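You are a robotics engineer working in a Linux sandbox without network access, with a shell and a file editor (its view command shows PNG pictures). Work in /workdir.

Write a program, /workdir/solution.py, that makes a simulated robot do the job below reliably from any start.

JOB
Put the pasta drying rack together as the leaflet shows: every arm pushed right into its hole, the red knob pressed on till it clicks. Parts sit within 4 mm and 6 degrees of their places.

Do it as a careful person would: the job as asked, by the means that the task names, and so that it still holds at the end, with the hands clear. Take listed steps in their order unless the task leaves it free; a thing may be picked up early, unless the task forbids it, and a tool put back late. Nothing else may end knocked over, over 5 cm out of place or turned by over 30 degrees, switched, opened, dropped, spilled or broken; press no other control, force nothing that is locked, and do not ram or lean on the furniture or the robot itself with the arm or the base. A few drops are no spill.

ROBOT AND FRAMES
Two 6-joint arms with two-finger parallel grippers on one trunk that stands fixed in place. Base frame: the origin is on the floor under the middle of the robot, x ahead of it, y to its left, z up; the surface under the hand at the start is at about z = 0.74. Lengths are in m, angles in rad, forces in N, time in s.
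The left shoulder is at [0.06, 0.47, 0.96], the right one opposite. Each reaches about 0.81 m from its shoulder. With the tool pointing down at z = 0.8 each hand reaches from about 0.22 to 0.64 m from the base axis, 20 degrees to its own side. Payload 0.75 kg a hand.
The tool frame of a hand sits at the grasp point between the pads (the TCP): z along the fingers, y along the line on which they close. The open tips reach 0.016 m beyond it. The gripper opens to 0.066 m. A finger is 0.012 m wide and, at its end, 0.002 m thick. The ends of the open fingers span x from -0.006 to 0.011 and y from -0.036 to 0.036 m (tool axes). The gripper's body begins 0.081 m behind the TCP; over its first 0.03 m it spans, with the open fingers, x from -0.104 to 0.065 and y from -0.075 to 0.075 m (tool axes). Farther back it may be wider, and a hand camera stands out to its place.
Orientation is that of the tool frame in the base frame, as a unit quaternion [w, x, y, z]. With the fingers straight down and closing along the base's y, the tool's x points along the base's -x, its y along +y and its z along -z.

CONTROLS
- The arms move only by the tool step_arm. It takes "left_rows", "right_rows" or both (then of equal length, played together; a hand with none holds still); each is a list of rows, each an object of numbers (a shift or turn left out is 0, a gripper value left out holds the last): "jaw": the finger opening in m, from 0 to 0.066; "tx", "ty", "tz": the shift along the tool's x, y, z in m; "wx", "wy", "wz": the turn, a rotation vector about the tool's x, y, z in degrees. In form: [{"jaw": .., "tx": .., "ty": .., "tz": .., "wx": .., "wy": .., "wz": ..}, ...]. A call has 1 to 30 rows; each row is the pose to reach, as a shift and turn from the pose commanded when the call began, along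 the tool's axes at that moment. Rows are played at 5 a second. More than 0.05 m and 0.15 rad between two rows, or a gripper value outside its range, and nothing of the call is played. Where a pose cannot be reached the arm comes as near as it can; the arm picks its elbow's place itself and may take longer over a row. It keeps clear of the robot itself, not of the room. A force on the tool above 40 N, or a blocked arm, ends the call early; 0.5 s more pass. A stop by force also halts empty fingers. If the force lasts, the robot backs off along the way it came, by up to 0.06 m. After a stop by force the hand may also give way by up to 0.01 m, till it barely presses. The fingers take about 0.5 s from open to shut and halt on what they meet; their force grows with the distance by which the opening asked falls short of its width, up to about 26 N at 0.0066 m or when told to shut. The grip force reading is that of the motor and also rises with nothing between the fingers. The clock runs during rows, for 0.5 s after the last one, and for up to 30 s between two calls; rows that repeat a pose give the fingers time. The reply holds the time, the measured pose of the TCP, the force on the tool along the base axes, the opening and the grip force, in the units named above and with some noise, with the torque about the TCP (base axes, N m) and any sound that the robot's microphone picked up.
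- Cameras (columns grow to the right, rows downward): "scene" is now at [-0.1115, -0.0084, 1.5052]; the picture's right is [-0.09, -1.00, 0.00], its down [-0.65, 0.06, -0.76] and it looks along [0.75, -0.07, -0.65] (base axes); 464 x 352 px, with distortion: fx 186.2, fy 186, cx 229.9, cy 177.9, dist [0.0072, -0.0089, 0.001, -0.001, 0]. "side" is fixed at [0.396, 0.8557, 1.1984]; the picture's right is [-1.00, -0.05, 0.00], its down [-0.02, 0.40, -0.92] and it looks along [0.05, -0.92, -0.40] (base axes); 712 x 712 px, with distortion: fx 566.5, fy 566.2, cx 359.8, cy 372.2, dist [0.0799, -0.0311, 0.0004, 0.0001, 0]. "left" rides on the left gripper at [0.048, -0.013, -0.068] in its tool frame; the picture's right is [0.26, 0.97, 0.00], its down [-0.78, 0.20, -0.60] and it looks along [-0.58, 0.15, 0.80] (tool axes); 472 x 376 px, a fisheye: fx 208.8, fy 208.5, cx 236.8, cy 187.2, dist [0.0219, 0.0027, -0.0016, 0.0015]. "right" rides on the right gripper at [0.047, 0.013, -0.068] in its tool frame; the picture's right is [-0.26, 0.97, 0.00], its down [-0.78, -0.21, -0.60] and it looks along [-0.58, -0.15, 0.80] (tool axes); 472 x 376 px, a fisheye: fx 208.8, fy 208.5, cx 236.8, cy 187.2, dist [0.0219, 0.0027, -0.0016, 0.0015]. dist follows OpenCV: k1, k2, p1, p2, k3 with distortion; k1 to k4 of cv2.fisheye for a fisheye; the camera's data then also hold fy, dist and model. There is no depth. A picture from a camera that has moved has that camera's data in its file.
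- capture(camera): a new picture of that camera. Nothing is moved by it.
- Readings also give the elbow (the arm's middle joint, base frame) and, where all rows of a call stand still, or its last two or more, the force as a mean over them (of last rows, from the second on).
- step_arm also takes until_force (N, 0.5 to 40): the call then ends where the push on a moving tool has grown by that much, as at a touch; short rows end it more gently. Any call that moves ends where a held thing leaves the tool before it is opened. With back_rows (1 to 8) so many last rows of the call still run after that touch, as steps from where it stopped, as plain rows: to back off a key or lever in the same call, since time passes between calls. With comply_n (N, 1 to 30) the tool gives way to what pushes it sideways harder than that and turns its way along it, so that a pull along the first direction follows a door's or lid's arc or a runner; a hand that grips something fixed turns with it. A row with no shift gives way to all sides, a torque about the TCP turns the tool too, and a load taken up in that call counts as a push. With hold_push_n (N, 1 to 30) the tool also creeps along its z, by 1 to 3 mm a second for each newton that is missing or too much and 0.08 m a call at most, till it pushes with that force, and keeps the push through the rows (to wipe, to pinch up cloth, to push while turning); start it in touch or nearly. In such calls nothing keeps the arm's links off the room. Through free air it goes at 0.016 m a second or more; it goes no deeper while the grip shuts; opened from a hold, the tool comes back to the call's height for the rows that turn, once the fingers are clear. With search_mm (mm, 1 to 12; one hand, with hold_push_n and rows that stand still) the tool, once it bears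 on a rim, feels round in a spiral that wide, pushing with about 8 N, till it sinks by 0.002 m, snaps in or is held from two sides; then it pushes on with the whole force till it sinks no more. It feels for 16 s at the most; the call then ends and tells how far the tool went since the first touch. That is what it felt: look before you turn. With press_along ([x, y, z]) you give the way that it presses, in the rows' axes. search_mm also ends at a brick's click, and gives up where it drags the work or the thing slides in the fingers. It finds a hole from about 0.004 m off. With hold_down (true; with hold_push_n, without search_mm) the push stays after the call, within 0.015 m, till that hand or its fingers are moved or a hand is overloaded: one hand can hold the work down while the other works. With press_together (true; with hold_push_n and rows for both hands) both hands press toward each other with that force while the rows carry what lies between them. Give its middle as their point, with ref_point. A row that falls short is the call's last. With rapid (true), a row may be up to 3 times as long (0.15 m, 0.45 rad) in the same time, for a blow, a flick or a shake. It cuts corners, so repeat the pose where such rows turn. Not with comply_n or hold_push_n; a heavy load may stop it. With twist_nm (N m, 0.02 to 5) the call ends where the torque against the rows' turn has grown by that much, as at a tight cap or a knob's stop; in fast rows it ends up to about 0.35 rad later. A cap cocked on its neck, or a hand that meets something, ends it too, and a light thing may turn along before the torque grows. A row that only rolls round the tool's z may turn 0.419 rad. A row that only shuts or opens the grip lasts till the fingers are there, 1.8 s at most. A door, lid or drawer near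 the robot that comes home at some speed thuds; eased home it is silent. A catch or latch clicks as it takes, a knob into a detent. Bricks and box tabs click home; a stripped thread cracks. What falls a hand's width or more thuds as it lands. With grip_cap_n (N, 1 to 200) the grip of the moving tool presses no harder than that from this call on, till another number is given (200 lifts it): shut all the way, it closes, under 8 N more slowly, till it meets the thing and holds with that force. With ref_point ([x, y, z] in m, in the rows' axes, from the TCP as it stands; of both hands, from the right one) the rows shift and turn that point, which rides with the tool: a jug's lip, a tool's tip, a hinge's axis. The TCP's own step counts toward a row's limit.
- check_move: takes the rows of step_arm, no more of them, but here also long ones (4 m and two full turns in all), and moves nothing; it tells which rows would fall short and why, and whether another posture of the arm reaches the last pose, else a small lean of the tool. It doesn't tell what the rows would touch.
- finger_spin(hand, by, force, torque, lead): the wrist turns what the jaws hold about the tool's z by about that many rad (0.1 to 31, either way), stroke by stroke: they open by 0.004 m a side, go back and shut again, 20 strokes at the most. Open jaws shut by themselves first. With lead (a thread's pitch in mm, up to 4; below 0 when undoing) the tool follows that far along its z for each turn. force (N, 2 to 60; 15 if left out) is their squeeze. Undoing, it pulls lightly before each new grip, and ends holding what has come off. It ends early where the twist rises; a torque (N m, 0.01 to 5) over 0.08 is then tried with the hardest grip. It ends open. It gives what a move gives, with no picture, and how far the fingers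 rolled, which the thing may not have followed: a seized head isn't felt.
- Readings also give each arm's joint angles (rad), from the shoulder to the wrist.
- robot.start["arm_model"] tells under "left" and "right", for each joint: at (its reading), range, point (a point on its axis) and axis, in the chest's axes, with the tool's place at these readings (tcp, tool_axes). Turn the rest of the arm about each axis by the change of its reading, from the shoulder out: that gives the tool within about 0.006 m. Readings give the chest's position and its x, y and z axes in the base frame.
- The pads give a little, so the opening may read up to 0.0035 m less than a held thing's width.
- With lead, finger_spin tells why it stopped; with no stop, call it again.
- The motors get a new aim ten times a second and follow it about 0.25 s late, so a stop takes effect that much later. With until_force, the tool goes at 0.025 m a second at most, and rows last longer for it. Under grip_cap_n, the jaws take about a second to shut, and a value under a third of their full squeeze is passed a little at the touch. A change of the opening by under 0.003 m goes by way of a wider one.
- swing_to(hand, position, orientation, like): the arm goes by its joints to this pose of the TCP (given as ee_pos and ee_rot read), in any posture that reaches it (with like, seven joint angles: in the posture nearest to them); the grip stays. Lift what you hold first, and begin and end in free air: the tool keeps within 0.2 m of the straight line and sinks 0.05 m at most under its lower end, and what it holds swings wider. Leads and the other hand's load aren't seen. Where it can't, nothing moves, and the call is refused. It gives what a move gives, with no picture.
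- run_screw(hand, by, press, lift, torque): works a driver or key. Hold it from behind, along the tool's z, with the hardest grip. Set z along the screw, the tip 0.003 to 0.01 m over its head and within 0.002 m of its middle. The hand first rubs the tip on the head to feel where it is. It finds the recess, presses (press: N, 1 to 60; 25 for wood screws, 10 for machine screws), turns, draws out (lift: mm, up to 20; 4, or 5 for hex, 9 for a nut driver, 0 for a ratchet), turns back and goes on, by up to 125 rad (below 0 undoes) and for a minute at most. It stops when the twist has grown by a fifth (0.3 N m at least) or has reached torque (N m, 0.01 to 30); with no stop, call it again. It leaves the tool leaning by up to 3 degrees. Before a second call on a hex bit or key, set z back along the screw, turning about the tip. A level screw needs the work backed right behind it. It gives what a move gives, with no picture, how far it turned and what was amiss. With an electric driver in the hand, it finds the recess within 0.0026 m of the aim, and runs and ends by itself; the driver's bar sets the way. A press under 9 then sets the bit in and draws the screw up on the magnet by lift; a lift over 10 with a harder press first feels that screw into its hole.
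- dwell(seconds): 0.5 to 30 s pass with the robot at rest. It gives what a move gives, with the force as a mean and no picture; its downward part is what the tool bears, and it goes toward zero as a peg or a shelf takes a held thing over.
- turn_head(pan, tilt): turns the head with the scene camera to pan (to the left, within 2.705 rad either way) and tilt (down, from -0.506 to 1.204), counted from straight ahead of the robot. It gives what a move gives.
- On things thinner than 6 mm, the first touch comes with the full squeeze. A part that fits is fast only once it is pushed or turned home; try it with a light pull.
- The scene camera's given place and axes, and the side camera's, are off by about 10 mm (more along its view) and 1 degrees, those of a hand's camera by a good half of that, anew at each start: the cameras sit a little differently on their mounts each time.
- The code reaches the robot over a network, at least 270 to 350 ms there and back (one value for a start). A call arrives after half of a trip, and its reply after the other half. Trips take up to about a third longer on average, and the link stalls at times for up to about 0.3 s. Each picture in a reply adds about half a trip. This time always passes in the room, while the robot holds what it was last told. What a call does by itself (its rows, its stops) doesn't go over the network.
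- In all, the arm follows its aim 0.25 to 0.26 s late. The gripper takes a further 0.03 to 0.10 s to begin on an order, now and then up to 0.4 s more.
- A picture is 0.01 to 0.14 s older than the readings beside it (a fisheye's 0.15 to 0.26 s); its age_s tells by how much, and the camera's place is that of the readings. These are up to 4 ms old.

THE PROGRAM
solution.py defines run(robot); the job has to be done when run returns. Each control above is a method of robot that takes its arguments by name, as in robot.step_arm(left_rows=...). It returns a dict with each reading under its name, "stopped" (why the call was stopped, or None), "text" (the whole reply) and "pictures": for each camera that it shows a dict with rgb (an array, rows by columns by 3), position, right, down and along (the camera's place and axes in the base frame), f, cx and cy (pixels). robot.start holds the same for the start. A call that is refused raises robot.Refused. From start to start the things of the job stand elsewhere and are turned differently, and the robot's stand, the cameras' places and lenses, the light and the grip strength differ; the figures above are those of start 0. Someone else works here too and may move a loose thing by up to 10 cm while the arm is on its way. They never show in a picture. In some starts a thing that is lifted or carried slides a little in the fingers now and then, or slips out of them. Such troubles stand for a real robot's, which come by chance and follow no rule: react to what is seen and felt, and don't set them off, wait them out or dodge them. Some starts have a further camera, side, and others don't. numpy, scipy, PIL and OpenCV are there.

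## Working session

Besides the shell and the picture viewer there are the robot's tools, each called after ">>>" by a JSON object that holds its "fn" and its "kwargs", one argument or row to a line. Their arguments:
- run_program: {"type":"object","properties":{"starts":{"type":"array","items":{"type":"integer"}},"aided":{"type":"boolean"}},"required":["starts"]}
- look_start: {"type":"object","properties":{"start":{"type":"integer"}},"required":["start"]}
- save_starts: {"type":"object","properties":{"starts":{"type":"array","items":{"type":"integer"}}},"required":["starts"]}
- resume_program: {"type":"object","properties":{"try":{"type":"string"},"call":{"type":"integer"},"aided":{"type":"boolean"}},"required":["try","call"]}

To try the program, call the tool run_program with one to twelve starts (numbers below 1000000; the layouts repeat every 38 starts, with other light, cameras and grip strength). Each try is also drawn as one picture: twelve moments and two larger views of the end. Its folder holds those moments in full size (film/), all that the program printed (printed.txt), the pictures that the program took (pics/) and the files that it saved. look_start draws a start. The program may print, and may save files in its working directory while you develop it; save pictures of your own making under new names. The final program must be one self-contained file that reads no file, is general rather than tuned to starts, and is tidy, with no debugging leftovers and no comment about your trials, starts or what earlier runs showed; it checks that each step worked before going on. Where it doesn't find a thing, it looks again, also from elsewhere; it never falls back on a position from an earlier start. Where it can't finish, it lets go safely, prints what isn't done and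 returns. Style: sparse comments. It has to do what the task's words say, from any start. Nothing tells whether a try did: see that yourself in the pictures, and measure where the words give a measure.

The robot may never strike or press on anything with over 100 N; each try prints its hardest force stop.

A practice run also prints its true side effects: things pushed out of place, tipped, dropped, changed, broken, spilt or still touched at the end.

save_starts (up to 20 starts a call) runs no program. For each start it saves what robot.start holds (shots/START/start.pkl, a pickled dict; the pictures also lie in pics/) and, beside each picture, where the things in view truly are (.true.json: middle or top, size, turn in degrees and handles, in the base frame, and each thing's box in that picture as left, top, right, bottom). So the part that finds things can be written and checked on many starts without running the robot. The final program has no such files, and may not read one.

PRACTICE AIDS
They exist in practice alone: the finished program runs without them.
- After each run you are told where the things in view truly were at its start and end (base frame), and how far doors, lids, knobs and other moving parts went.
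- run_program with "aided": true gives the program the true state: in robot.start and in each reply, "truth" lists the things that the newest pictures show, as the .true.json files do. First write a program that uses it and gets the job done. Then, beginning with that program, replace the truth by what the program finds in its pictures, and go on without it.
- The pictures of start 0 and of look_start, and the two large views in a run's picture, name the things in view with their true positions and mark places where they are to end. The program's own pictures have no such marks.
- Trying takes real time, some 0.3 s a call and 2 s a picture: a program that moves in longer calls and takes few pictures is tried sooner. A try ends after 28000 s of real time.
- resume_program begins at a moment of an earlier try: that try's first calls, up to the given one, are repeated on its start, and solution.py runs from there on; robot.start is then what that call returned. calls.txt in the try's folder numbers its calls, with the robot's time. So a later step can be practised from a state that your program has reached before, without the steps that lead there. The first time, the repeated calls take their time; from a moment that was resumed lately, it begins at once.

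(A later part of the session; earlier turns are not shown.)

```bash
cd /workdir; grep -vE "creep|cmp" runs/077_start1136/dev.txt | cut -c1-200 | head -90; grep -E "TROUBLE|PUT BACK|STRAYS|REFUSED|MOVED (top)|wider" runs/077_start11{25,26,27,28,29,30,31,32,33,34,35}/dev.txt | cut -c10-220
```

```text
   0 STEP prepare ()
   9 STEP g ()
  11 SURVEY t=15 real=17 foot [0.548 0.032] [([0.547, 0.029, 0.753], 177.0, 0)] {'post': 2, 'arm': 8, 'knob': 1, 'stray arm': 0} {}
  14    see foot 0.92 0 [-5.3 -7.  -3.8 -0.5  1.   1.2]
  14     foot [0.5523 0.0311] 85 [([0.547, 0.029, 0.753], 177.0, 0)]
  16    see foot 0.93 0 [ 0.8  0.2  0.3 -0.9 -0.8  0.9]
  16     foot [0.549  0.0295] 86 [([0.547, 0.029, 0.753], 177.0, 0)]
  18    see foot 0.92 0 [ 0.6 -0.7 -3.2 -0.3  0.3 -0.1]
  18     foot [0.5489 0.0312] 86 [([0.547, 0.029, 0.753], 177.0, 0)]
  20    see foot 0.95 0 [-4.6 -2.5 -8.3 -0.4  1.7 -0.8]
  20     foot [0.5503 0.033 ] 85 [([0.547, 0.029, 0.753], 177.0, 0)]
  22    see foot 0.98 0 [-6.2 -3.3 -5.3 -0.7  1.5 -0.2]
  22     foot [0.5508 0.0324] 85 [([0.547, 0.029, 0.753], 177.0, 0)]
  27    see foot 0.79 2 [-9.7 13.  -5.   3.8  2.1  2.9]
  27     foot [0.5571 0.0334] 88 [([0.547, 0.029, 0.753], 177.0, 0)]
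  29    see foot 0.85 1 [-12.2  13.7   7.    2.4   2.2  -0.6]
  29     foot [0.5526 0.0297] 87 [([0.547, 0.029, 0.753], 177.0, 0)]
  31    see foot 0.74 1 [ 2.7  5.3 -5.8  2.7  1.9  1.5]
  31     foot [0.5568 0.0389] 89 [([0.547, 0.029, 0.753], 177.0, 0)]
  33    see foot 0.82 1 [ -5.8  17.4 -14.2   3.5   1.6  -0.5]
  33     foot [0.5524 0.039 ] 88 [([0.547, 0.029, 0.753], 177.0, 0)]
  35    see foot 0.70 1 [-14.9  13.7  -6.5   2.7   1.6  -0.2]
  35     foot [0.5498 0.0308] 88 [([0.547, 0.029, 0.753], 177.0, 0)]
  37   misfit max 1.4 rms 0.43
  37   errors [array([ 0.9, -0.2,  0. , -3.2, -0.8, -0.7]), array([-0.6, -0.3, -0.3,  1.4,  0.6, -1.5])] [ 0.0027 -0.0035  0.    ]
  37 STEP place_foot ()
  38 SURVEY t=67 real=114 foot [0.552 0.028] [([0.547, 0.029, 0.753], 177.0, 0)] {'post': 2, 'arm': 8, 'knob': 1, 'stray arm': 0} {}
  38   place [0.47 0.  ] [0.552 0.028]
  41 MOVED rack foot [0.547 0.029 0.753] [0.614 0.02  0.753] 0
  41    see foot 0.72 4 [ -0.7 -60.8   3.2  -0.2  -0.6   1.4]
  41     foot [0.612  0.0201] 85 [([0.614, 0.02, 0.753], 176.0, 0)]
  44 TROUBLE Trouble("the left arm can't reach") [('place_foot', 1745), ('draw_foot', 1769), ('slide', 890)]
  50 SURVEY t=91 real=149 foot [0.628 0.016] [([0.624, 0.018, 0.753], 176.0, 0)] {'post': 2, 'arm': 8, 'knob': 1, 'stray arm': 0} {}
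  50   place [0.47 0.  ] [0.628 0.016]
  51 SURVEY t=91 real=158 foot [0.624 0.016] [([0.624, 0.018, 0.753], 176.0, 0)] {'post': 2, 'arm': 8, 'knob': 1, 'stray arm': 0} {}
  51   place [0.47 0.  ] [0.624 0.016]
  52 SURVEY t=91 real=165 foot [0.624 0.016] [([0.624, 0.018, 0.753], 176.0, 0)] {'post': 2, 'arm': 8, 'knob': 1, 'stray arm': 0} {}
  52   place [0.47 0.  ] [0.624 0.016]
  53 SURVEY t=91 real=174 foot [0.624 0.016] [([0.624, 0.018, 0.753], 176.0, 0)] {'post': 2, 'arm': 8, 'knob': 1, 'stray arm': 0} {}
  53 STEP set_post ()
  54 SURVEY t=91 real=182 foot [0.628 0.016] [([0.624, 0.018, 0.753], 176.0, 0)] {'post': 2, 'arm': 8, 'knob': 1, 'stray arm': 0} {}
  54   place [0.47 0.  ] [0.628 0.016]
  55 SURVEY t=91 real=187 foot [0.628 0.016] [([0.624, 0.018, 0.753], 176.0, 0)] {'post': 2, 'arm': 8, 'knob': 1, 'stray arm': 0} {}
  55   place [0.47 0.  ] [0.628 0.016]
  56 SURVEY t=91 real=198 foot [0.628 0.016] [([0.624, 0.018, 0.753], 176.0, 0)] {'post': 2, 'arm': 8, 'knob': 2, 'stray arm': 0} {}
  56   place [0.47 0.  ] [0.628 0.016]
  57 SURVEY t=91 real=208 foot [0.624 0.016] [([0.624, 0.018, 0.753], 176.0, 0)] {'post': 2, 'arm': 8, 'knob': 1, 'stray arm': 0} {}
  61    see post 0.89 1 [10.7 19.3 -3.9 -0.3  0.5 -0.1]
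  64    see post 0.86 0 [ 3.1  0.1  0.9  0.3 -0.6  0. ]
  65    see post 0.78 0 [ 2.7 -1.2  0.6 -0.3 -0.4  0.8]
  71   gripped left post 0.0395 [ 0.7  0.  -0.1 -0.   0.2  0.2]
  73    see held post 0.84 1 [  4.3   0.2 -14.2   0.3  -1.2   1.2]
  76    see foot 0.83 0 [ 1.3 -3.8  2.1  0.2  0.3  1. ]
  76     foot [0.6284 0.0175] 85 [([0.624, 0.018, 0.753], 176.0, 0)]
  79    see held post 0.74 0 [-0.2 -0.  -0.1 -0.   0.1  0.1]
  80    see post 0.89 0 [-7.3  1.3 -1.6  0.5  0.  -0.1]
  95    progress [5.5 0.5] [-0.7  0.2] 33N [([0.624, 0.019, 0.88], 86.0, 1)] [1]
  97    progress [11.2  0.4] [-0.8 -0.1] 33N [([0.623, 0.019, 0.875], 86.0, 1)] [1]
  99    progress [18.6  0.4] [-1.  -0.2] 33N [([0.624, 0.019, 0.868], 86.0, 0)] [0]
 104    see post 0.85 0 [-0.5 -0.   1.3  0.  -0.3 -0.2]
 104 STEP set_dowel (0,)
 109 SURVEY t=192 real=323 foot [0.628 0.016] [([0.624, 0.018, 0.753], 176.0, 0)] {'post': 0, 'arm': 8, 'knob': 1, 'stray arm': 0} {}
 109 TURN 35 85 [([0.624, 0.018, 0.867], 86.0, 0)]
 109 TROUBLE Trouble('the rack is out of reach') [('set_dowel', 1928), ('insert_dowel', 1874), ('fetch_dowel', 1869), ('face', 1850), ('g', 2067), ('turn_rack', 1809)]
 112 SURVEY t=197 real=329 foot [0.628 0.016] [([0.624, 0.018, 0.753], 176.0, 0)] {'post': 0, 'arm': 8, 'knob': 1, 'stray arm': 0} {}
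 112 TURN 35 85 [([0.624, 0.018, 0.867], 86.0, 0)]
 112 TROUBLE Trouble('the rack is out of reach') [('set_dowel', 1928), ('insert_dowel', 1874), ('fetch_dowel', 1869), ('face', 1850), ('g', 2067), ('turn_rack', 1809)]
 115 SURVEY t=201 real=339 foot [0.628 0.016] [([0.624, 0.018, 0.753], 176.0, 0)] {'post': 0, 'arm': 8, 'knob': 1, 'stray arm': 0} {}
 115 TURN 35 85 [([0.624, 0.018, 0.867], 86.0, 0)]
 115 TROUBLE Trouble('the rack is out of reach') [('set_dowel', 1928), ('insert_dowel', 1874), ('fetch_dowel', 1869), ('face', 1850), ('g', 2067), ('turn_rack', 1809)]
 118 SURVEY t=206 real=346 foot [0.628 0.016] [([0.624, 0.018, 0.753], 176.0, 0)] {'post': 0, 'arm': 8, 'knob': 1, 'stray arm': 0} {}
 118 TURN 35 85 [([0.624, 0.018, 0.867], 86.0, 0)]
 118 TROUBLE Trouble('the rack is out of reach') [('set_dowel', 1928), ('insert_dowel', 1874), ('fetch_dowel', 1869), ('face', 1850), ('g', 2067), ('turn_rack', 1809)]
 121 SURVEY t=211 real=353 foot [0.628 0.016] [([0.624, 0.018, 0.753], 176.0, 0)] {'post': 0, 'arm': 8, 'knob': 1, 'stray arm': 0} {}
 121 TURN 35 85 [([0.624, 0.018, 0.867], 86.0, 0)]
 121 TROUBLE Trouble('the rack is out of reach') [('set_dowel', 1928), ('insert_dowel', 1874), ('fetch_dowel', 1869), ('face', 1850), ('g', 2067), ('turn_rack', 1809)]
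 124 SURVEY t=216 real=359 foot [0.628 0.016] [([0.624, 0.018, 0.753], 176.0, 0)] {'post': 0, 'arm': 8, 'knob': 1, 'stray arm': 0} {}
 124 TURN 35 85 [([0.624, 0.018, 0.867], 86.0, 0)]
 124 TROUBLE Trouble('the rack is out of reach') [('set_dowel', 1928), ('insert_dowel', 1874), ('fetch_dowel', 1869), ('face', 1850), ('g', 2067), ('turn_rack', 1809)]
 127 SURVEY t=220 real=365 foot [0.624 0.02 ] [([0.624, 0.018, 0.753], 176.0, 0)] {'post': 0, 'arm': 8, 'knob': 1, 'stray arm': 0} {}
 127 TURN 35 85 [([0.624, 0.018, 0.867], 86.0, 0)]
 127 TROUBLE Trouble('the rack is out of reach') [('set_dowel', 1928), ('insert_dowel', 1874), ('fetch_dowel', 1869), ('face', 1850), ('g', 2067), ('turn_rack', 1809)]
 130 SURVEY t=225 real=372 foot [0.628 0.016] [([0.624, 0.018, 0.753], 176.0, 0)] {'post': 0, 'arm': 8, 'knob': 1, 'stray arm': 0} {}
 130 TURN 35 85 [([0.624, 0.018, 0.867], 86.0, 0)]
 130 TROUBLE Trouble('the rack is out of reach') [('set_dowel', 1928), ('insert_dowel', 1874), ('fetch_dowel', 1869), ('face', 1850), ('g', 2067), ('turn_rack', 1809)]
 133 SURVEY t=230 real=379 foot [0.624 0.02 ] [([0.624, 0.018, 0.753], 176.0, 0)] {'post': 0, 'arm': 8, 'knob': 1, 'stray arm': 0} {}
 133 TURN 35 85 [([0.624, 0.018, 0.867], 86.0, 0)]
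 133 TROUBLE Trouble('the rack is out of reach') [('set_dowel', 1928), ('insert_dowel', 1874), ('fetch_dowel', 1869), ('face', 1850), ('g', 2067), ('turn_rack', 1809)]
 136 SURVEY t=235 real=384 foot [0.624 0.02 ] [([0.624, 0.018, 0.753], 176.0, 0)] {'post': 0, 'arm': 8, 'knob': 1, 'stray arm': 0} {}
 136 TURN 35 85 [([0.624, 0.018, 0.867], 86.0, 0)]
start1125/dev.txt: 230    wider held arm 0.71 0.87 11.8 19.2 [ 0.3 -0.3 -1.8 -0.6  0.7 -0. ] [-1.8  0.2  1.1 -0.4  1.5 -0. ]
start1125/dev.txt: 288    wider held arm 0.64 0.87 4.4 17.6 [  6.6   0.6   1.   -0.7 -22.6   0. ] [ 2.5  0.3 17.7 -3.  -5.3 -0. ]
start1125/dev.txt: 301 TROUBLE Stuck('the arm has swung in the fingers') [('set_dowel', 1928), ('insert_dowel', 1881), ('enter', 1245), ('try_hole', 1226), ('align', 1219), ('measure', 1173)]
start1125/dev.txt: 311 PUT BACK
start1127/dev.txt: 671 TROUBLE Stuck("the knob can't be brought to its hole like this") [('set_knob', 1953), ('press_knob', 1936), ('bring', 1698)]
start1127/dev.txt: 680 PUT BACK
start1127/dev.txt: 683 MOVED top knob [ 0.706 -0.275  0.809] [ 0.498 -0.483  0.755] 70
start1129/dev.txt: 195 MOVED top knob [ 0.595 -0.385  0.773] [ 0.642 -0.391  0.761] 147
start1129/dev.txt: 669 TROUBLE Stuck("the knob can't be brought to its hole like this") [('set_knob', 1953), ('press_knob', 1936), ('bring', 1698)]
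start1129/dev.txt: 680 PUT BACK
start1129/dev.txt: 683 MOVED top knob [ 0.643 -0.391  0.812] [ 0.498 -0.49   0.761] 146
start1129/dev.txt: 699 TROUBLE Stuck("the knob can't be brought to its hole like this") [('set_knob', 1953), ('press_knob', 1936), ('bring', 1698)]
start1129/dev.txt: 709 PUT BACK
start1129/dev.txt: 712 MOVED top knob [ 0.497 -0.489  0.811] [ 0.438 -0.556  0.755] 70
start1131/dev.txt: 128 REFUSED swing_to it found no way there; nothing moved
start1131/dev.txt: 448    wider held arm 0.54 0.90 4.5 10.1 [ 18.4  -1.1   6.4  -1.3 -43.4  -0. ] [-0.7  1.6 20.8 -0.8 -1.2  0. ]
start1131/dev.txt: 448 TROUBLE Stuck('the arm has swung in the fingers') [('set_dowel', 1928), ('insert_dowel', 1881), ('enter', 1243), ('measure', 1173)]
start1131/dev.txt: 458 PUT BACK
start1131/dev.txt: 716    wider held arm 0.52 0.96 0.6 10.9 [ 18.7   0.6  13.5   0.6 -58.2   0. ] [ 0.5 -2.  32.8  0.7  0.6 -0. ]
start1131/dev.txt: 716 TROUBLE Stuck('the arm has swung in the fingers') [('set_dowel', 1928), ('insert_dowel', 1881), ('enter', 1243), ('measure', 1173)]
start1131/dev.txt: 728 PUT BACK
```

```bash
cd /workdir && ls && wc -l src/*.py && cat build.sh && cat src/g_job.py
```

```text
__pycache__
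build.sh
exp
pics
runs
shots
solution.py
src
start0
tmp
tools
   94 src/a_geo.py
  226 src/b_vis.py
  157 src/c_shapes.py
  128 src/c_tones.py
  161 src/d_arm.py
  265 src/e_rig.py
  260 src/f_joint.py
  715 src/g_job.py
   14 src/z_run.py
 2020 total
#!/bin/sh
# usage: build.sh [experiment]
if [ -n "$1" ]; then cat src/*.py exp/dev.py exp/$1.py > solution.py; else cat src/*.py > solution.py; fi
python -m py_compile solution.py
# ---------------------------------------------------------------- the job

TRIES = 10
MAKESHIFT = 15  # the cost of a grasp that serves only to lay a part down better
HOME = np.array([0.465, 0])
SEAT, CROWN = frame(-Z * TENON_LENGTH), frame(Z * (POST_LENGTH - PEG_LENGTH - PEG_END))
FACING = {"left": 105 * DEG, "right": -105 * DEG}
ALL_ROUND = np.arange(24) * 15 * DEG
FOOT_VIEWS = (0, 55, 0.36), (-45, 50, 0.3), (0, 30, 0.3), (45, 45, 0.3), (20, 70, 0.28)
FROM_ABOVE = [aim(*angles * DEG)
              for angles in lattice(range(0, 360, 15), (47, 58, 72, 88), (-25, 0, 25, 155, 180, 205))]


@dataclass
class Spot:
    """Where a part seems to be."""
    name: str
    pose: np.ndarray


def cheapest(options):
    return min(options, key=lambda option: option[0])


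def grasps(part, pose):
    """Ways to take the part, as cost, the part's pose, and the tool's pose in the part's frame."""
    standing = pose[2, 2] > 0.9
    if part is KNOB and not standing:
        for R in FROM_ABOVE:
            G, slope = frame(R=pose[:3, :3].T @ R), abs(R[2, 1])
            cost = 2 * abs(G[2, 1]) + 3 * slope + 2 * max(G[2, 2] - 0.3, 0) + 10 * (abs(G[2, 1]) > 0.55)
            yield cost, pose, G @ frame(-PAD - Z * (0.005 + 0.02 * slope))
        return
    if part is DOWEL:
        heights, angles = (0.015, 0.005, 0.025), (45, 55, 65)
    elif part is STRAY:
        heights, angles = (0, 0.012, -0.012, 0.024, -0.024), (75, 65, 85, 55)
    elif standing:
        heights, angles = (0.2 if part is POST else 0.001,), (145, 135, 125, 155, 115, 105, 95)
    else:
        heights, angles = (0.15, 0.18, 0.12, 0.225, 0.04), (125, 115, 135, 105, 95, 145, 85, 75, 60, 45)
    back = 0.005 if part is KNOB else 0.003
    ends, roll = ((np.eye(4),), 0) if part in (POST, KNOB) else ((np.eye(4), DOWN), np.pi)
    for end, height, (rank, angle) in itertools.product(ends, heights, enumerate(angles)):
        T, off = pose @ end, abs(height - heights[0])
        for way in ALL_ROUND if standing else heading(-T[2]) + np.array([0, -15, 15] if part is POST else [0]) * DEG:
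            G = frame(Z * height) @ turn(Z * way) @ turn(Y * angle * DEG) @ turn(Z * roll)
            yield 0.1 * rank + 25 * off + MAKESHIFT * (off > 0.05), T, G @ frame(-PAD - Z * back)


def entry(part, H, G):
    return [H @ frame(Z * d) @ inv(part.tip) @ G for d in (-0.055 if part is POST else -0.035, 0, part.depth + 0.012)]


def vantage(target, azimuth, elevation, distance):
    """The tool's pose that shows target just clear of the fingertips."""
    R = aim(azimuth, elevation + 19 * DEG)
    return frame(target - distance * aim(azimuth, elevation)[:, 2], R) @ frame([-0.048, 0, 0.068])


class Job(Rig):
    def __init__(self, robot):
        super().__init__(robot)
        self.skew, self.foot, self.rack, self.count = np.zeros(3), None, None, 0
        self.scene, self.old_streaks, self.pan, self.crowned = None, 0, None, False
        self.spots, self.vacated, self.tried = {}, [], []

    def holder(self):
        return next((arm for arm in self.arms if arm.part), None)

    def park(self, *arms):
        for arm in sorted(arms or self.arms, key=lambda arm: -arm.pose[2, 3]):
            T = frame(np.array([0.33, -0.44, 1.13]) * arm.flip, aim(0, 55 * DEG))
            if norm(gap(arm.pose, T)[:3]) > 0.03:
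                arm.travel(arm.inverse(T)[0][0, 0])

    def prepare(self):
        for arm in self.arms:
            arm.rise()
        self.park()
        for arm in self.arms:
            arm.grip(OPEN)
            if self.tries:
                arm.slide(arm.pose @ turn(X * 0.12 * (self.tries - 4.5)))
            if arm.mount is None and not arm.calibrate():
                raise Trouble(f"the {arm.side} camera doesn't show its fingers")

    # -------------------------------------------------------- looking

    def register(self):
        """Measures the errors of the joints' readings and of the head camera by looking at the foot from many sides."""
        self.skew, sights = np.zeros(3), []
        self.survey()
        posts = [spot.pose[1, 3] for spot in self.spots[POST][:1]]
        for arm in self.arms[::-1] if posts and posts[0] > self.foot[1, 3] else self.arms:
            for azimuth, elevation, distance in FOOT_VIEWS:
                centre = self.foot[:3, 3]
                with suppress(Trouble):
                    self.watch(arm, centre, heading(centre - arm.shoulder) + azimuth * DEG, elevation * DEG, distance)
                    sights.append((arm, arm.q, inv(arm.forward(arm.q)) @ self.see_foot(arm, True)[1]))
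            self.park()
        if min(sum(sight[0] is arm for sight in sights) for arm in self.arms) < 2:
            raise Unseen("the foot wasn't seen often enough")

        def misfit(x):
            foot = frame([x[12], x[13], 0]) @ self.foot @ turn(Z * x[14])
            errors = dict(zip(self.arms, (x[:6], x[6:12])))
            gaps = [gap(foot, arm.forward(q + errors[arm]) @ T) / np.repeat([0.002, 0.012], 3) for arm, q, T in sights]
            return np.concatenate(gaps + [x[:12] / np.tile([0.03, 0.012, 0.015, 0.05, 0.035, 0.035], 2)])

        fit = least_squares(misfit, np.zeros(15), loss="soft_l1", x_scale=0.01)
        if np.abs(fit.fun).max() > 6:
            raise Trouble("the looks at the foot don't agree")
        for arm, error in zip(self.arms, (fit.x[:6], fit.x[6:12])):
            arm.error = arm.error + error
        self.skew += np.r_[fit.x[12:14], 0]

    def overview(self, pan=0):
        if pan != self.pan:
            self.call("turn_head", pan=pan, tilt=0.85)
            self.pan = pan
        view = View(self.picture("scene"))
        view.pose = frame(self.skew) @ view.pose
        return Overview(view)

    def other_views(self):
        yield from (self.overview(pan) for pan in (0.5, -0.5))
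        for arm, x in itertools.product(self.arms, (0.4, 0.65)):
            target = np.array([x, -0.2, TABLE]) * arm.flip
            with suppress(Trouble):
                self.watch(arm, target, heading(target - arm.shoulder), 60 * DEG, 0.38)
                scene = Overview(arm.look())
                self.park()
                yield scene

    def seek(self, name):
        """Places of a thing that haven't failed twice, looking from elsewhere if the head shows none."""
        for scene in itertools.chain([self.scene], self.other_views()):
            found = [T for T in scene.find(name, self.known()) if self.failures(T) < 2]
            if found:
                return found
        self.tried.clear()
        raise Unseen(f"no {name} was found")

    def survey(self):
        """Finds where everything is, roughly, from the head camera."""
        self.park()
        self.scene = self.overview()
        self.slabs = [(T, (0.155, 0.095)) for T in self.scene.boards]
        self.bodies = {f"rails {k}": placed(T, RAILS) for k, T in enumerate(self.scene.boards)}
        if self.rack is not None:
            self.note_rack(self.rack)
        for part, used in ((POST, self.rack is not None), (DOWEL, self.count == len(HOLES)), (KNOB, self.crowned)):
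            held = part is not DOWEL and any(arm.part is part for arm in self.arms)
            self.note_spots(part, [] if used or held else self.scene.find(part.name, NOTHING))
        if self.missing():
            self.scene.old_streaks = self.old_streaks
        else:
            self.old_streaks = cv2.dilate(self.scene.streaks, np.ones((3, 3)))
        self.note_spots(STRAY, self.scene.strays(self.known()) if self.missing() else [])
        self.foot = self.seek("foot")[0]
        self.slabs.insert(0, (self.foot, (FOOT_HALF, FOOT_HALF)))
        if self.rack is not None and norm(self.foot[:2, 3] - self.rack[:2, 3]) > 0.02:
            self.note_rack(frame(np.r_[self.foot[:2, 3], self.rack[2, 3]], self.rack[:3, :3]))

    def note_spots(self, part, poses):
        self.spots[part] = [Spot(f"{part.name} {k}", T) for k, T in enumerate(poses)]
        wide = part.balls + [0, 0, 0, 0.008 * (part is KNOB)]
        for spot in self.spots[part][:len(HOLES) if part is DOWEL else 1]:
            self.bodies[spot.name] = placed(spot.pose, wide)

    def known(self):
        return np.vstack([NOTHING] + [balls + [0, 0, 0, 0.01 * (name == "rack")]
                                      for name, balls in self.bodies.items() if not name.startswith("stray")])

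    def missing(self):
        """Whether an arm is neither in the rack, nor in a rest, nor in a hand."""
        return self.rack is not None and self.count + len(self.spots[DOWEL]) + bool(self.holder()) < len(HOLES)

    def promising(self, part):
        return any(self.failures(spot.pose) < 2 for spot in self.spots[part])

    def candidates(self, part):
        if not self.promising(part):
            self.note_spots(part, self.seek(part.name))
        return self.spots[part]

    def failures(self, T):
        return sum(norm(T[:3, 3] - p) < 0.025 for p in self.tried)

    def correct(self, shift, near, radius):
        """Moves the things round near by the error that a closer look has shown."""
        for name, balls in self.bodies.items():
            if name != "rack" and norm(balls[:, :3].mean(0) - near) < radius:
                self.bodies[name] = balls + np.r_[shift, 0]
        self.slabs = [(frame(shift * (norm(T[:3, 3] - near) < radius)) @ T, half) for T, half in self.slabs]

    def note_rack(self, T):
        self.rack = T
        arms = [placed(H, rod(Z * 0.005, -Z * 0.117, 0.007)) for H in HOLES[:self.count]]
        knob = [placed(CROWN, KNOB.balls)] * self.crowned
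        self.bodies["rack"] = placed(T, np.vstack([POST.balls] + arms + knob))

    def rack_shape(self, eye):
        return rack_shape(eye, self.count)

    def see_rack(self, arm, yaw=0.06):
        view = arm.look()
        T = view.search(self.rack_shape, self.rack, view.doubt(self.rack, 0.01, yaw)).pose
        fit = locate(view, self.rack_shape, *view.whirl(self.rack_shape, T, 6), "rack")
        self.note_rack(view.upright(fit.pose, FOOT_TOP - TENON_LENGTH))
        return fit.pose

    def see_site(self, arm):
        seen = self.see_rack(arm)
        return self.rack, seen

    def recognise(self, view, part, T):
        if part is POST:
            lying = T[2, 2] < 0.9
            cov = view.doubt(T, 0.02) + spread(0, [0.08, 0.08, 0], Z * 0.12) * lying
            T = locate(view, plain_post_shape, T, cov, "post", True).pose
            ways = [T, T @ frame(Z * (POST_LENGTH + TENON_LENGTH)) @ DOWN] if lying else [T]
            best = max((view.whirl(post_shape, T) for T in ways), key=lambda way: view.refine(post_shape, *way).score)
            return locate(view, post_shape, *best, "post").pose
        if part is KNOB:
            ball = view.search(knob_shape, T, view.doubt(T, 0.012, 0.05) + spread(0.003, 0)).pose
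            return respun(locate(view, knob_shape, *view.tumble(knob_shape, ball), "knob").pose, T)
        cov = view.doubt(T, 0.012, 0.05) + spread([0.008, 0.008, 0.015], [0.08, 0.08, 0]) * (part is STRAY)
        return respun(locate(view, part.loose_shape, T, cov, part.name, True).pose, T)

    def watch(self, arm, target, azimuth, elevation, distance, keep_off=NOTHING):
        """Takes the camera as near to the wanted view of target as it can get with room to spare."""
        tilts = [e for e in np.arange(-30, 41, 10) * DEG if e >= 0 or elevation + e > 28 * DEG]
        changes = lattice(np.arange(-60, 61, 10) * DEG, tilts, distance * np.array([0, 0.14, 0.28]))
        poses = [[vantage(target, azimuth + a, elevation + e, distance + d)] for a, e, d in changes]
        q, ease = (np.concatenate(x) for x in zip(arm.ease(poses, 0), arm.ease(poses, 1)))
        q, cost = q[ease > 0.04, 0], (np.tile(np.abs(changes) @ [1, 1.2, 8], 2) - ease)[ease > 0.04]
        self.bodies["other hand"] = keep_off
        try:
            room = self.room(arm, q, OPEN, ignore=("other arm",)) if len(q) else np.zeros(0)
            if not (room > 0.012).any():
                raise Trouble(f"the {arm.side} hand has nowhere to look from")
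            cost += 60 * (0.03 - room).clip(0) + 100 * (room <= 0.012) + 0.04 * np.abs(q - arm.q).sum(1)
        finally:
            del self.bodies["other hand"]
        if arm.elbow_room(q[cost.argmin()]) < 0.04:
            self.park(self.other(arm))
        arm.travel(q[cost.argmin()], OPEN)

    # -------------------------------------------------------- taking and leaving

    def entries(self, arm, part, G, holes):
        """For each way into a hole: its cost, and the postures along it."""
        q, ease = arm.ease([entry(part, H, G) for _, H in holes])
        # Gripped steeply, a dowel shows its own hand too little of the post at the low holes.
        blind = (part is DOWEL and holes[0][1][2, 3] < 0.89) * 4 * max(0.68 - G[2, 2], 0)
        cost = np.array([cost for cost, _ in holes]) + blind - 3 * ease + 0.15 * np.abs(q[:, 1, 3])
        return cost + 100 * (ease < 0.04) + 100 * awkward(part, G), q

    def plan(self, arm, part, spot, holes):
        """The best grasp that the arm can reach and bring to a hole: cost, part's pose, grasp, posture before it."""
        options = list(grasps(part, spot.pose))
        q, ease = arm.ease([[T @ G @ frame(-Z * 0.04), T @ G, frame(Z * 0.05) @ T @ G] for _, T, G in options])
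        best, fallen = (100, None, None, None), part is POST and spot.pose[2, 2] < 0.9
        variety = np.random.default_rng(self.tries).random(len(options)) * 0.4 * (self.tries > 1)
        for k in np.flatnonzero(ease > 0.04):
            cost, T, G = options[k]
            cost += 0.15 * abs(q[k, 1, 3]) - 3 * ease[k] + variety[k]
            if holes:
                limit = 5 if part is KNOB else MAKESHIFT if fallen else 200
                cost += min(self.entries(arm, part, G, holes)[0].min(), limit)
            if cost < best[0]:
                room = self.room(arm, q[k], part.jaw, ignore=(spot.name, "other arm")).min()
                off_rack = spacing(arm.body(q[k], part.jaw), self.bodies.get("rack", NOTHING)).min()
                cost += 60 * max(0.004 - room, 0) + 100 * (room < -0.012) + 10 * max(0.04 - off_rack, 0)
                best = cheapest([best, (cost, T, G, q[k, 0])])
        return best

    def close_on(self, arm, part, shape, T, G):
        """Homes in on the part from a little way off, and grips it."""
        for far in (True, False):
            view = arm.look()
            pose = locate(view, shape, T, view.doubt(T, 0.002), part.name, far).pose
            T = pose if part is POST else respun(pose, T)
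< truncated lines 313-444 >
    def see_foot(self, arm, learn=False):
        view = arm.look()
        fit = locate(view, foot_shape, self.foot, view.doubt(self.foot, 0.02, 0.07), "foot", True)
        foot = view.upright(fit.pose, FOOT_TOP)
        if learn:
            shift = foot[:3, 3] - self.foot[:3, 3]
            self.skew = self.skew + shift
            self.correct(shift, foot[:3, 3], np.inf)
        self.foot = foot
        return foot, fit.pose

    def work_place(self):
        """The place for the foot that suits both arms best, with a clear way to it and room to turn."""
        start = self.foot[:3, 3]
        places = lattice(np.arange(0.38, 0.6, 0.01), np.arange(-0.14, 0.15, 0.01), [FOOT_TOP])
        ways = start + (places - start)[:, None] * np.linspace(0.3, 1, 8)[:, None]
        room = {f"board {k}": norm((np.abs(apply(inv(T), ways)[..., :2]) - half).clip(0), axis=2)
                for k, (T, half) in enumerate(self.slabs[1:])}
        room.update({name: norm(ways[..., None, :2] - balls[:, :2], axis=3).min(2) - 0.02
                     for name, balls in self.bodies.items() if name != "rack"})
        cost = norm((places[:, :2] - HOME) * [1.5, 1], axis=1)
        cost += 10 * (0.126 - np.min([*room.values(), np.ones(ways.shape[:2])], 0)).clip(0).max(1)
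        lasting = [r[:, -1] for name, r in room.items() if not name.startswith("post")]
        return places[np.argmin(cost + 0.5 * (0.17 - np.min([*lasting, np.ones(len(places))], 0)).clip(0))]

    def astray(self):
        return (self.work_place() - self.rack[:3, 3]) * [1, 1, 0]

    def place_foot(self):
        """Slides the foot until the head sees it where both hands can work at it."""
        self.survey()
        for _ in range(3):
            shift = self.work_place() - self.foot[:3, 3]
            if self.holder() or norm(shift) < 0.04:
                return
            self.draw_foot(shift)
            self.survey()

    def draw_foot(self, shift):
        """Slides the foot by the fingertips in its socket, if a hand has room for that."""
        choices, socket = [], self.foot[:3, 3] - Z * 0.009
        for arm, pitch, swerve in itertools.product(self.arms, (75, 65, 55, 48, 42), (0, -25, 25, -50, 50)):
            # Fingers that reach far steepen on the way back, so that the wrist stays bent.
            way, pitches = heading(socket - arm.shoulder) + swerve * DEG, np.linspace(pitch, max(pitch, 65), 5) * DEG
            track = [frame(socket + (shift + unit(shift) * 0.008) * t, aim(way, pitches[min(k, 4)]))
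                     @ frame([-PAD[0], 0, -0.016]) for k, t in enumerate(np.linspace(0, 1, 9))]
            q, ease = arm.ease([[frame(Z * 0.06) @ track[0], *track, frame(Z * 0.05) @ track[-1]]])
            room = spacing(arm.body(q[0], 0), self.known()).min()
            cost = 0.01 * (abs(swerve) - pitch) + 0.3 * (pitch < 50) - 2 * ease[0] + 40 * max(0.04 - room, 0)
            choices.append((cost + 100 * (ease[0] < 0.03 or room < 0.015), arm, q[0, 0], inv(self.foot) @ track))
        cost, arm, q, track = cheapest(choices)
        if cost > 50:
            return
        arm.travel(q, OPEN)
        track = self.see_foot(arm)[1] @ track
        arm.grip(0)
        arm.slide(frame(Z * 0.02) @ track[0])
        arm.settle(frame(Z * 0.018) @ track[0], 0.002)
        arm.slide(track[0], step=0.005, free=False)
        arm.slide(*track[1:], step=0.006, free=False)
        arm.slide(frame(-unit(shift) * 0.003) @ arm.pose, frame(Z * 0.05) @ arm.pose, free=False)
        arm.grip(OPEN)

    def sockets(self):
        """The four ways the post fits the foot; those that face the first hole to a hand cost least."""
        return [(0.4 * min(abs(wrap(heading(T[:, 0]) - way)) for way in FACING.values()), T @ DOWN)
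                for T in (self.foot @ Q for Q in QUARTERS)]

    def set_post(self):
        self.place_foot()
        arm = self.holder() or self.fetch_any(POST, self.sockets())
        watcher, site, seen, hole = self.bring(arm, self.sockets, self.see_foot, 100 * DEG, 35 * DEG, 0.165)
        joint = Joint(arm, watcher, foot_shape, site, seen, hole)
        if not joint.drive(joint.enter()):
            joint.back_off(0.03)
            raise Trouble("the post wouldn't go right in")
        self.let_go(arm, POST)
        self.bodies["post"] = placed(site @ hole @ DOWN @ SEAT, POST.balls)
        seat = joint.last @ hole @ DOWN @ SEAT
        x = gap(seat, locate(watcher.look(), self.rack_shape, seat, spread(0.005, 0.04), "post", True).pose)
        if abs(x[2]) > 0.004 or norm(x[:2]) > 0.007:
            raise Trouble("the post isn't down in the foot")
        self.note_rack(site @ hole @ DOWN @ SEAT)

    def turn_rack(self, angle):
        """Turns the rack by the top of its post, as far as one stroke allows, and walks it toward its place."""
        options, tracks, height = [], [], 0.231 if self.count > 6 else 0.224
        for share, (rank, pitch), way in itertools.product((1, 0.7, 0.5, 0.3), enumerate((50, 40, 60)), ALL_ROUND):
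            G = turn(Z * way) @ frame([-0.004, 0, height], aim(0, pitch * DEG)) @ frame(-PAD)
            stroke = angle * share + np.sign(angle) * 5 * DEG
            track = [self.rack @ turn(Z * a) @ G for a in np.linspace(0, stroke, 9)]
            tracks.append([frame(Z * 0.02) @ track[0] @ frame(-Z * 0.06)] + track + [track[-1] @ frame(-Z * 0.05)])
            options.append((2 * (1 - share) + 0.1 * rank, G, stroke))
        choices = []
        for arm in (arm for arm in self.arms if not arm.part):
            q, ease = arm.ease(tracks)
            choices += [(options[k][0] - 2 * ease[k] + 0.1 * np.abs(q[k, :, 3]).max(), arm, q[k, 0], *options[k][1:])
                        for k in np.flatnonzero(ease > 0.1)]
        if not choices:
            raise Trouble("the rack is out of reach")
        _, arm, q, G, stroke = cheapest(choices)
        arm.travel(q, OPEN)
        T = self.see_rack(arm)
        arm.slide(T @ G @ frame(-Z * 0.035))
        self.close_on(arm, POST, self.rack_shape, T, G)
        start, centre, astray = arm.pose, (arm.pose @ inv(G))[:3, 3], self.astray()
        shift = unit(astray) * min(norm(astray), 0.012 * abs(stroke))

        def pose(t, rise):
            return frame(centre + shift * t + Z * rise) @ turn(Z * stroke * t) @ frame(-centre) @ start

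        # Rising as it turns, the tenon takes weight off the foot; else the post would slip between the pads.
        rise, eased = 0.002 + min(0.008 * abs(stroke), 0.01), 1 - 3 * DEG / abs(stroke)
        try:
            arm.slide(*[pose(t, 0.002 + (rise - 0.002) * t) for t in np.linspace(0, 1, 25)],
                      *[pose(eased, rise * t) for t in (1, 0.5, 0, 0)], free=False)
        finally:
            made = rotvec(arm.pose @ inv(start))[2]
            followed = np.sign(made) * max(abs(made) - 3 * DEG, 0)
            self.note_rack(frame(shift * made / stroke) @ self.rack @ turn(Z * followed))
            self.let_go(arm, POST)
        self.see_rack(arm, 0.12)

    def needed_turn(self, arm, i):
        """How far to turn the rack so that the arm can work at hole i."""
        G = inv(arm.held) if arm.part else next(grasps(DOWEL, frame(R=aim(0, 0))))[2]
        off = wrap(FACING[arm.side] - heading(-(self.rack @ HOLES[i])[:, 2]))
        angles = np.r_[0, off + np.arange(-40, 41, 5) * DEG]
        ease = arm.ease([entry(DOWEL, self.rack @ turn(Z * a) @ HOLES[i], G) for a in angles])[1]
        if abs(off) < 28 * DEG and ease[0] > 0.1:
            return 0
        near = np.minimum(np.minimum(ease[1:-2], ease[2:-1]), ease[3:])
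        angle = angles[2:-1][np.argmax(near - 0.25 * np.abs(angles[2:-1] - off))]
        return angle if abs(angle) > 8 * DEG else 0

    def face(self, arm, i):
        for k in range(10):
            angle = self.needed_turn(arm, i)
            if not angle and (arm.part or k > 4 or norm(self.astray() * [1.5, 1, 0]) < 0.06):
                return
            self.turn_rack(angle or np.pi / 2)
            self.park()
        raise Trouble("the rack wouldn't turn")

    def bores(self, i):
        return [(0, self.rack @ HOLES[i])]

    def fetch_dowel(self, i):
        options, spots = [], self.candidates(DOWEL)
        for arm in self.arms:
            angle = self.needed_turn(arm, i)
            holes = [(0, self.rack @ turn(Z * angle) @ HOLES[i])]
            for spot in spots:
                cost = self.plan(arm, DOWEL, spot, holes)[0] + abs(angle) + 3 * self.failures(spot.pose)
                options.append((cost, arm, spot))
        cost, arm, spot = cheapest(options)
        if cost > 50:
            self.tried += [spot.pose[:3, 3] for spot in spots]
            raise Trouble("no loose arm is within reach")
        self.face(arm, i)
        self.fetch(arm, DOWEL, spot, self.bores(i))
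        return arm

    def insert_dowel(self, i):
        arm = self.holder() or self.fetch_dowel(i)
        if awkward(arm.part, inv(arm.held)):
            raise Stuck("the arm sits badly in the fingers")
        if self.entries(arm, DOWEL, inv(arm.held), self.bores(i))[0][0] > 50 or self.tries > 1:
            self.face(arm, i)
        watcher, site, seen, hole = self.bring(arm, partial(self.bores, i), self.see_site, 80 * DEG, 8 * DEG, 0.15)
        joint = Joint(arm, watcher, partial(rack_shape, count=i), site, seen, hole)
        joint.stroke(joint.enter())
        self.count = i + 1
        self.note_rack(self.rack)
        self.let_go(arm, DOWEL)

    def gauge(self, arm, i):
        """How deep arm i sits in its hole, and its pose."""
        view = arm.look()
        H = locate(view, self.rack_shape, self.rack, view.doubt(self.rack, 0.008, 0.06), "rack", True).pose @ HOLES[i]
        cov = spread([0.0015, 0.0015, 0.008], [0.05, 0.02, 0.01], Z * 0.06)
        T = locate(view, DOWEL.sunk_shape, H @ frame(Z * (0.022 - DOWEL_HALF)), cov, f"arm {i + 1}", True).pose
        return apply(inv(H) @ T, Z * DOWEL_HALF)[2], respun(T, H)

    def seat_dowel(self, i):
        """Measures arm i from where it can be gripped, and strokes it on while it stands proud."""
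        T, options = self.rack @ HOLES[i] @ frame(Z * (HOLE_DEPTH - DOWEL_HALF)), []
        for arm, angle in itertools.product(self.arms, (45, 55, 65)):
            G = turn(Y * angle * DEG) @ turn(Z * np.pi) @ frame(-PAD)
            back = 0.05 + 0.01 * (self.tries % 3)
            q, ease = arm.ease([[T @ G @ frame(-Z * back), T @ G, T @ frame(Z * 0.015) @ G]])
            options.append((norm(q[0, 0] - arm.q) + 0.05 * angle + 100 * (ease[0] < 0.02), arm, G, q[0, 0]))
        cost, arm, G, q = cheapest(options)
        if cost > 50:
            raise Trouble(f"arm {i + 1} is out of reach")
        arm.travel(q, DOWEL.jaw)
        for aside in (0, 0.001, -0.001):
            depth, T = self.gauge(arm, i)
            if depth > 0.0271 - 0.0003 * min(self.tries, 5):
                return
            T = T @ frame(Y * aside)
            arm.slide(T @ G @ frame(-Z * 0.015))
            arm.settle(T @ G)
            arm.grip(DOWEL.width + 0.007)
            arm.grip(0, 1)
            with suppress(Trouble):
                arm.nudge(*np.outer(np.linspace(0.002, HOLE_DEPTH + 0.014 - depth, 9), T[:3, 2]))
            self.let_go(arm, DOWEL)
        raise Trouble(f"arm {i + 1} wouldn't go right in")

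    def set_dowel(self, i):
        self.survey()
        worth_seeking = self.promising(STRAY) or (not self.promising(DOWEL) and self.tries % 2)
        if self.missing() and not self.holder() and worth_seeking:
            self.put_back(self.fetch_any(STRAY, []))
            self.survey()
        if self.count == i or len(self.spots[DOWEL]) > 7 - i:
            self.count = i
            self.insert_dowel(i)
        self.seat_dowel(i)

    def crowns(self):
        return [(0, self.rack @ frame(Z * POST_LENGTH) @ turn(Z * a) @ DOWN) for a in ALL_ROUND]

    def press_knob(self):
        arm = self.holder() or self.fetch_any(KNOB, self.crowns())
        watcher, site, seen, hole = self.bring(arm, self.crowns, self.see_site, 105 * DEG, 15 * DEG, 0.145)
        joint = Joint(arm, watcher, self.rack_shape, site, seen, hole)
        joint.enter()
        if not joint.press():
            raise Trouble("the knob didn't click")
        self.crowned = True
        self.note_rack(self.rack)
        self.let_go(arm, KNOB)
        return watcher

    def set_knob(self):
        self.survey()
        if self.crowned:
            watcher = self.arms[self.tries % 2]
            top = apply(self.rack, Z * POST_LENGTH)
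            self.watch(watcher, top, heading(top - watcher.shoulder), 20 * DEG, 0.16)
        else:
            watcher = self.press_knob()
        view = watcher.look()
        crown = locate(view, self.rack_shape, self.rack, view.doubt(self.rack, 0.01, 0.06), "rack", True).pose @ CROWN
        knob = locate(view, KNOB.sunk_shape, crown, spread([0.001, 0.001, 0.004], 0.03), "knob on the post", True).pose
        if gap(crown, knob)[2] > 0.005:
            raise Trouble("the knob stands proud")

    # -------------------------------------------------------- carrying on after trouble

    def withdraw(self, arm):
        """Takes a hand that is close to something a little way up or back, whichever gives more room."""
        poses = [frame(Z * up) @ arm.pose @ frame(-Z * back)
                 for up, back in ((0, 0), (0.03, 0.03), (0, 0.04), (0.04, 0))]
        ways = [(T, arm.trace([T], arm.q)) for T in poses]
        rooms = [(min(self.room(arm, q, arm.width, arm.load)[0], 0.03), T) for T, q in ways if q is not None]
        T = max(rooms, key=lambda option: option[0], default=(0, poses[0]))[1]
        if T is not poses[0]:
            arm.slide(T)

    def recover(self, trouble):
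        for arm in self.arms:
            if arm.part and arm.width < arm.part.width - 0.007:
                arm.part = None
            with suppress(Trouble):
                if not arm.part:
                    arm.grip(max(arm.width, DOWEL.jaw))
                self.withdraw(arm)
        if self.holder() and (isinstance(trouble, Stuck) or self.tries == 3):
            with suppress(Trouble):
                self.put_back(self.holder())
        if self.tries == 4:
            self.tried.clear()

    def attempt(self, step):
        for self.tries in range(TRIES):
            try:
                return step()
            except (Trouble, ValueError) as trouble:
                self.recover(trouble)
                if self.tries == TRIES - 1:
                    raise Trouble(trouble)

    def stand_clear(self):
        if self.holder():
            self.put_back(self.holder())
        self.park()

    def agenda(self):
        steps = {"readying the hands": self.prepare, "finding the foot": self.register,
                 "placing the foot": self.place_foot, "fitting the post": self.set_post}
        steps.update({f"fitting arm {i + 1}": partial(self.set_dowel, i) for i in range(len(HOLES))})
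        return {**steps, "pressing on the knob": self.set_knob}
```

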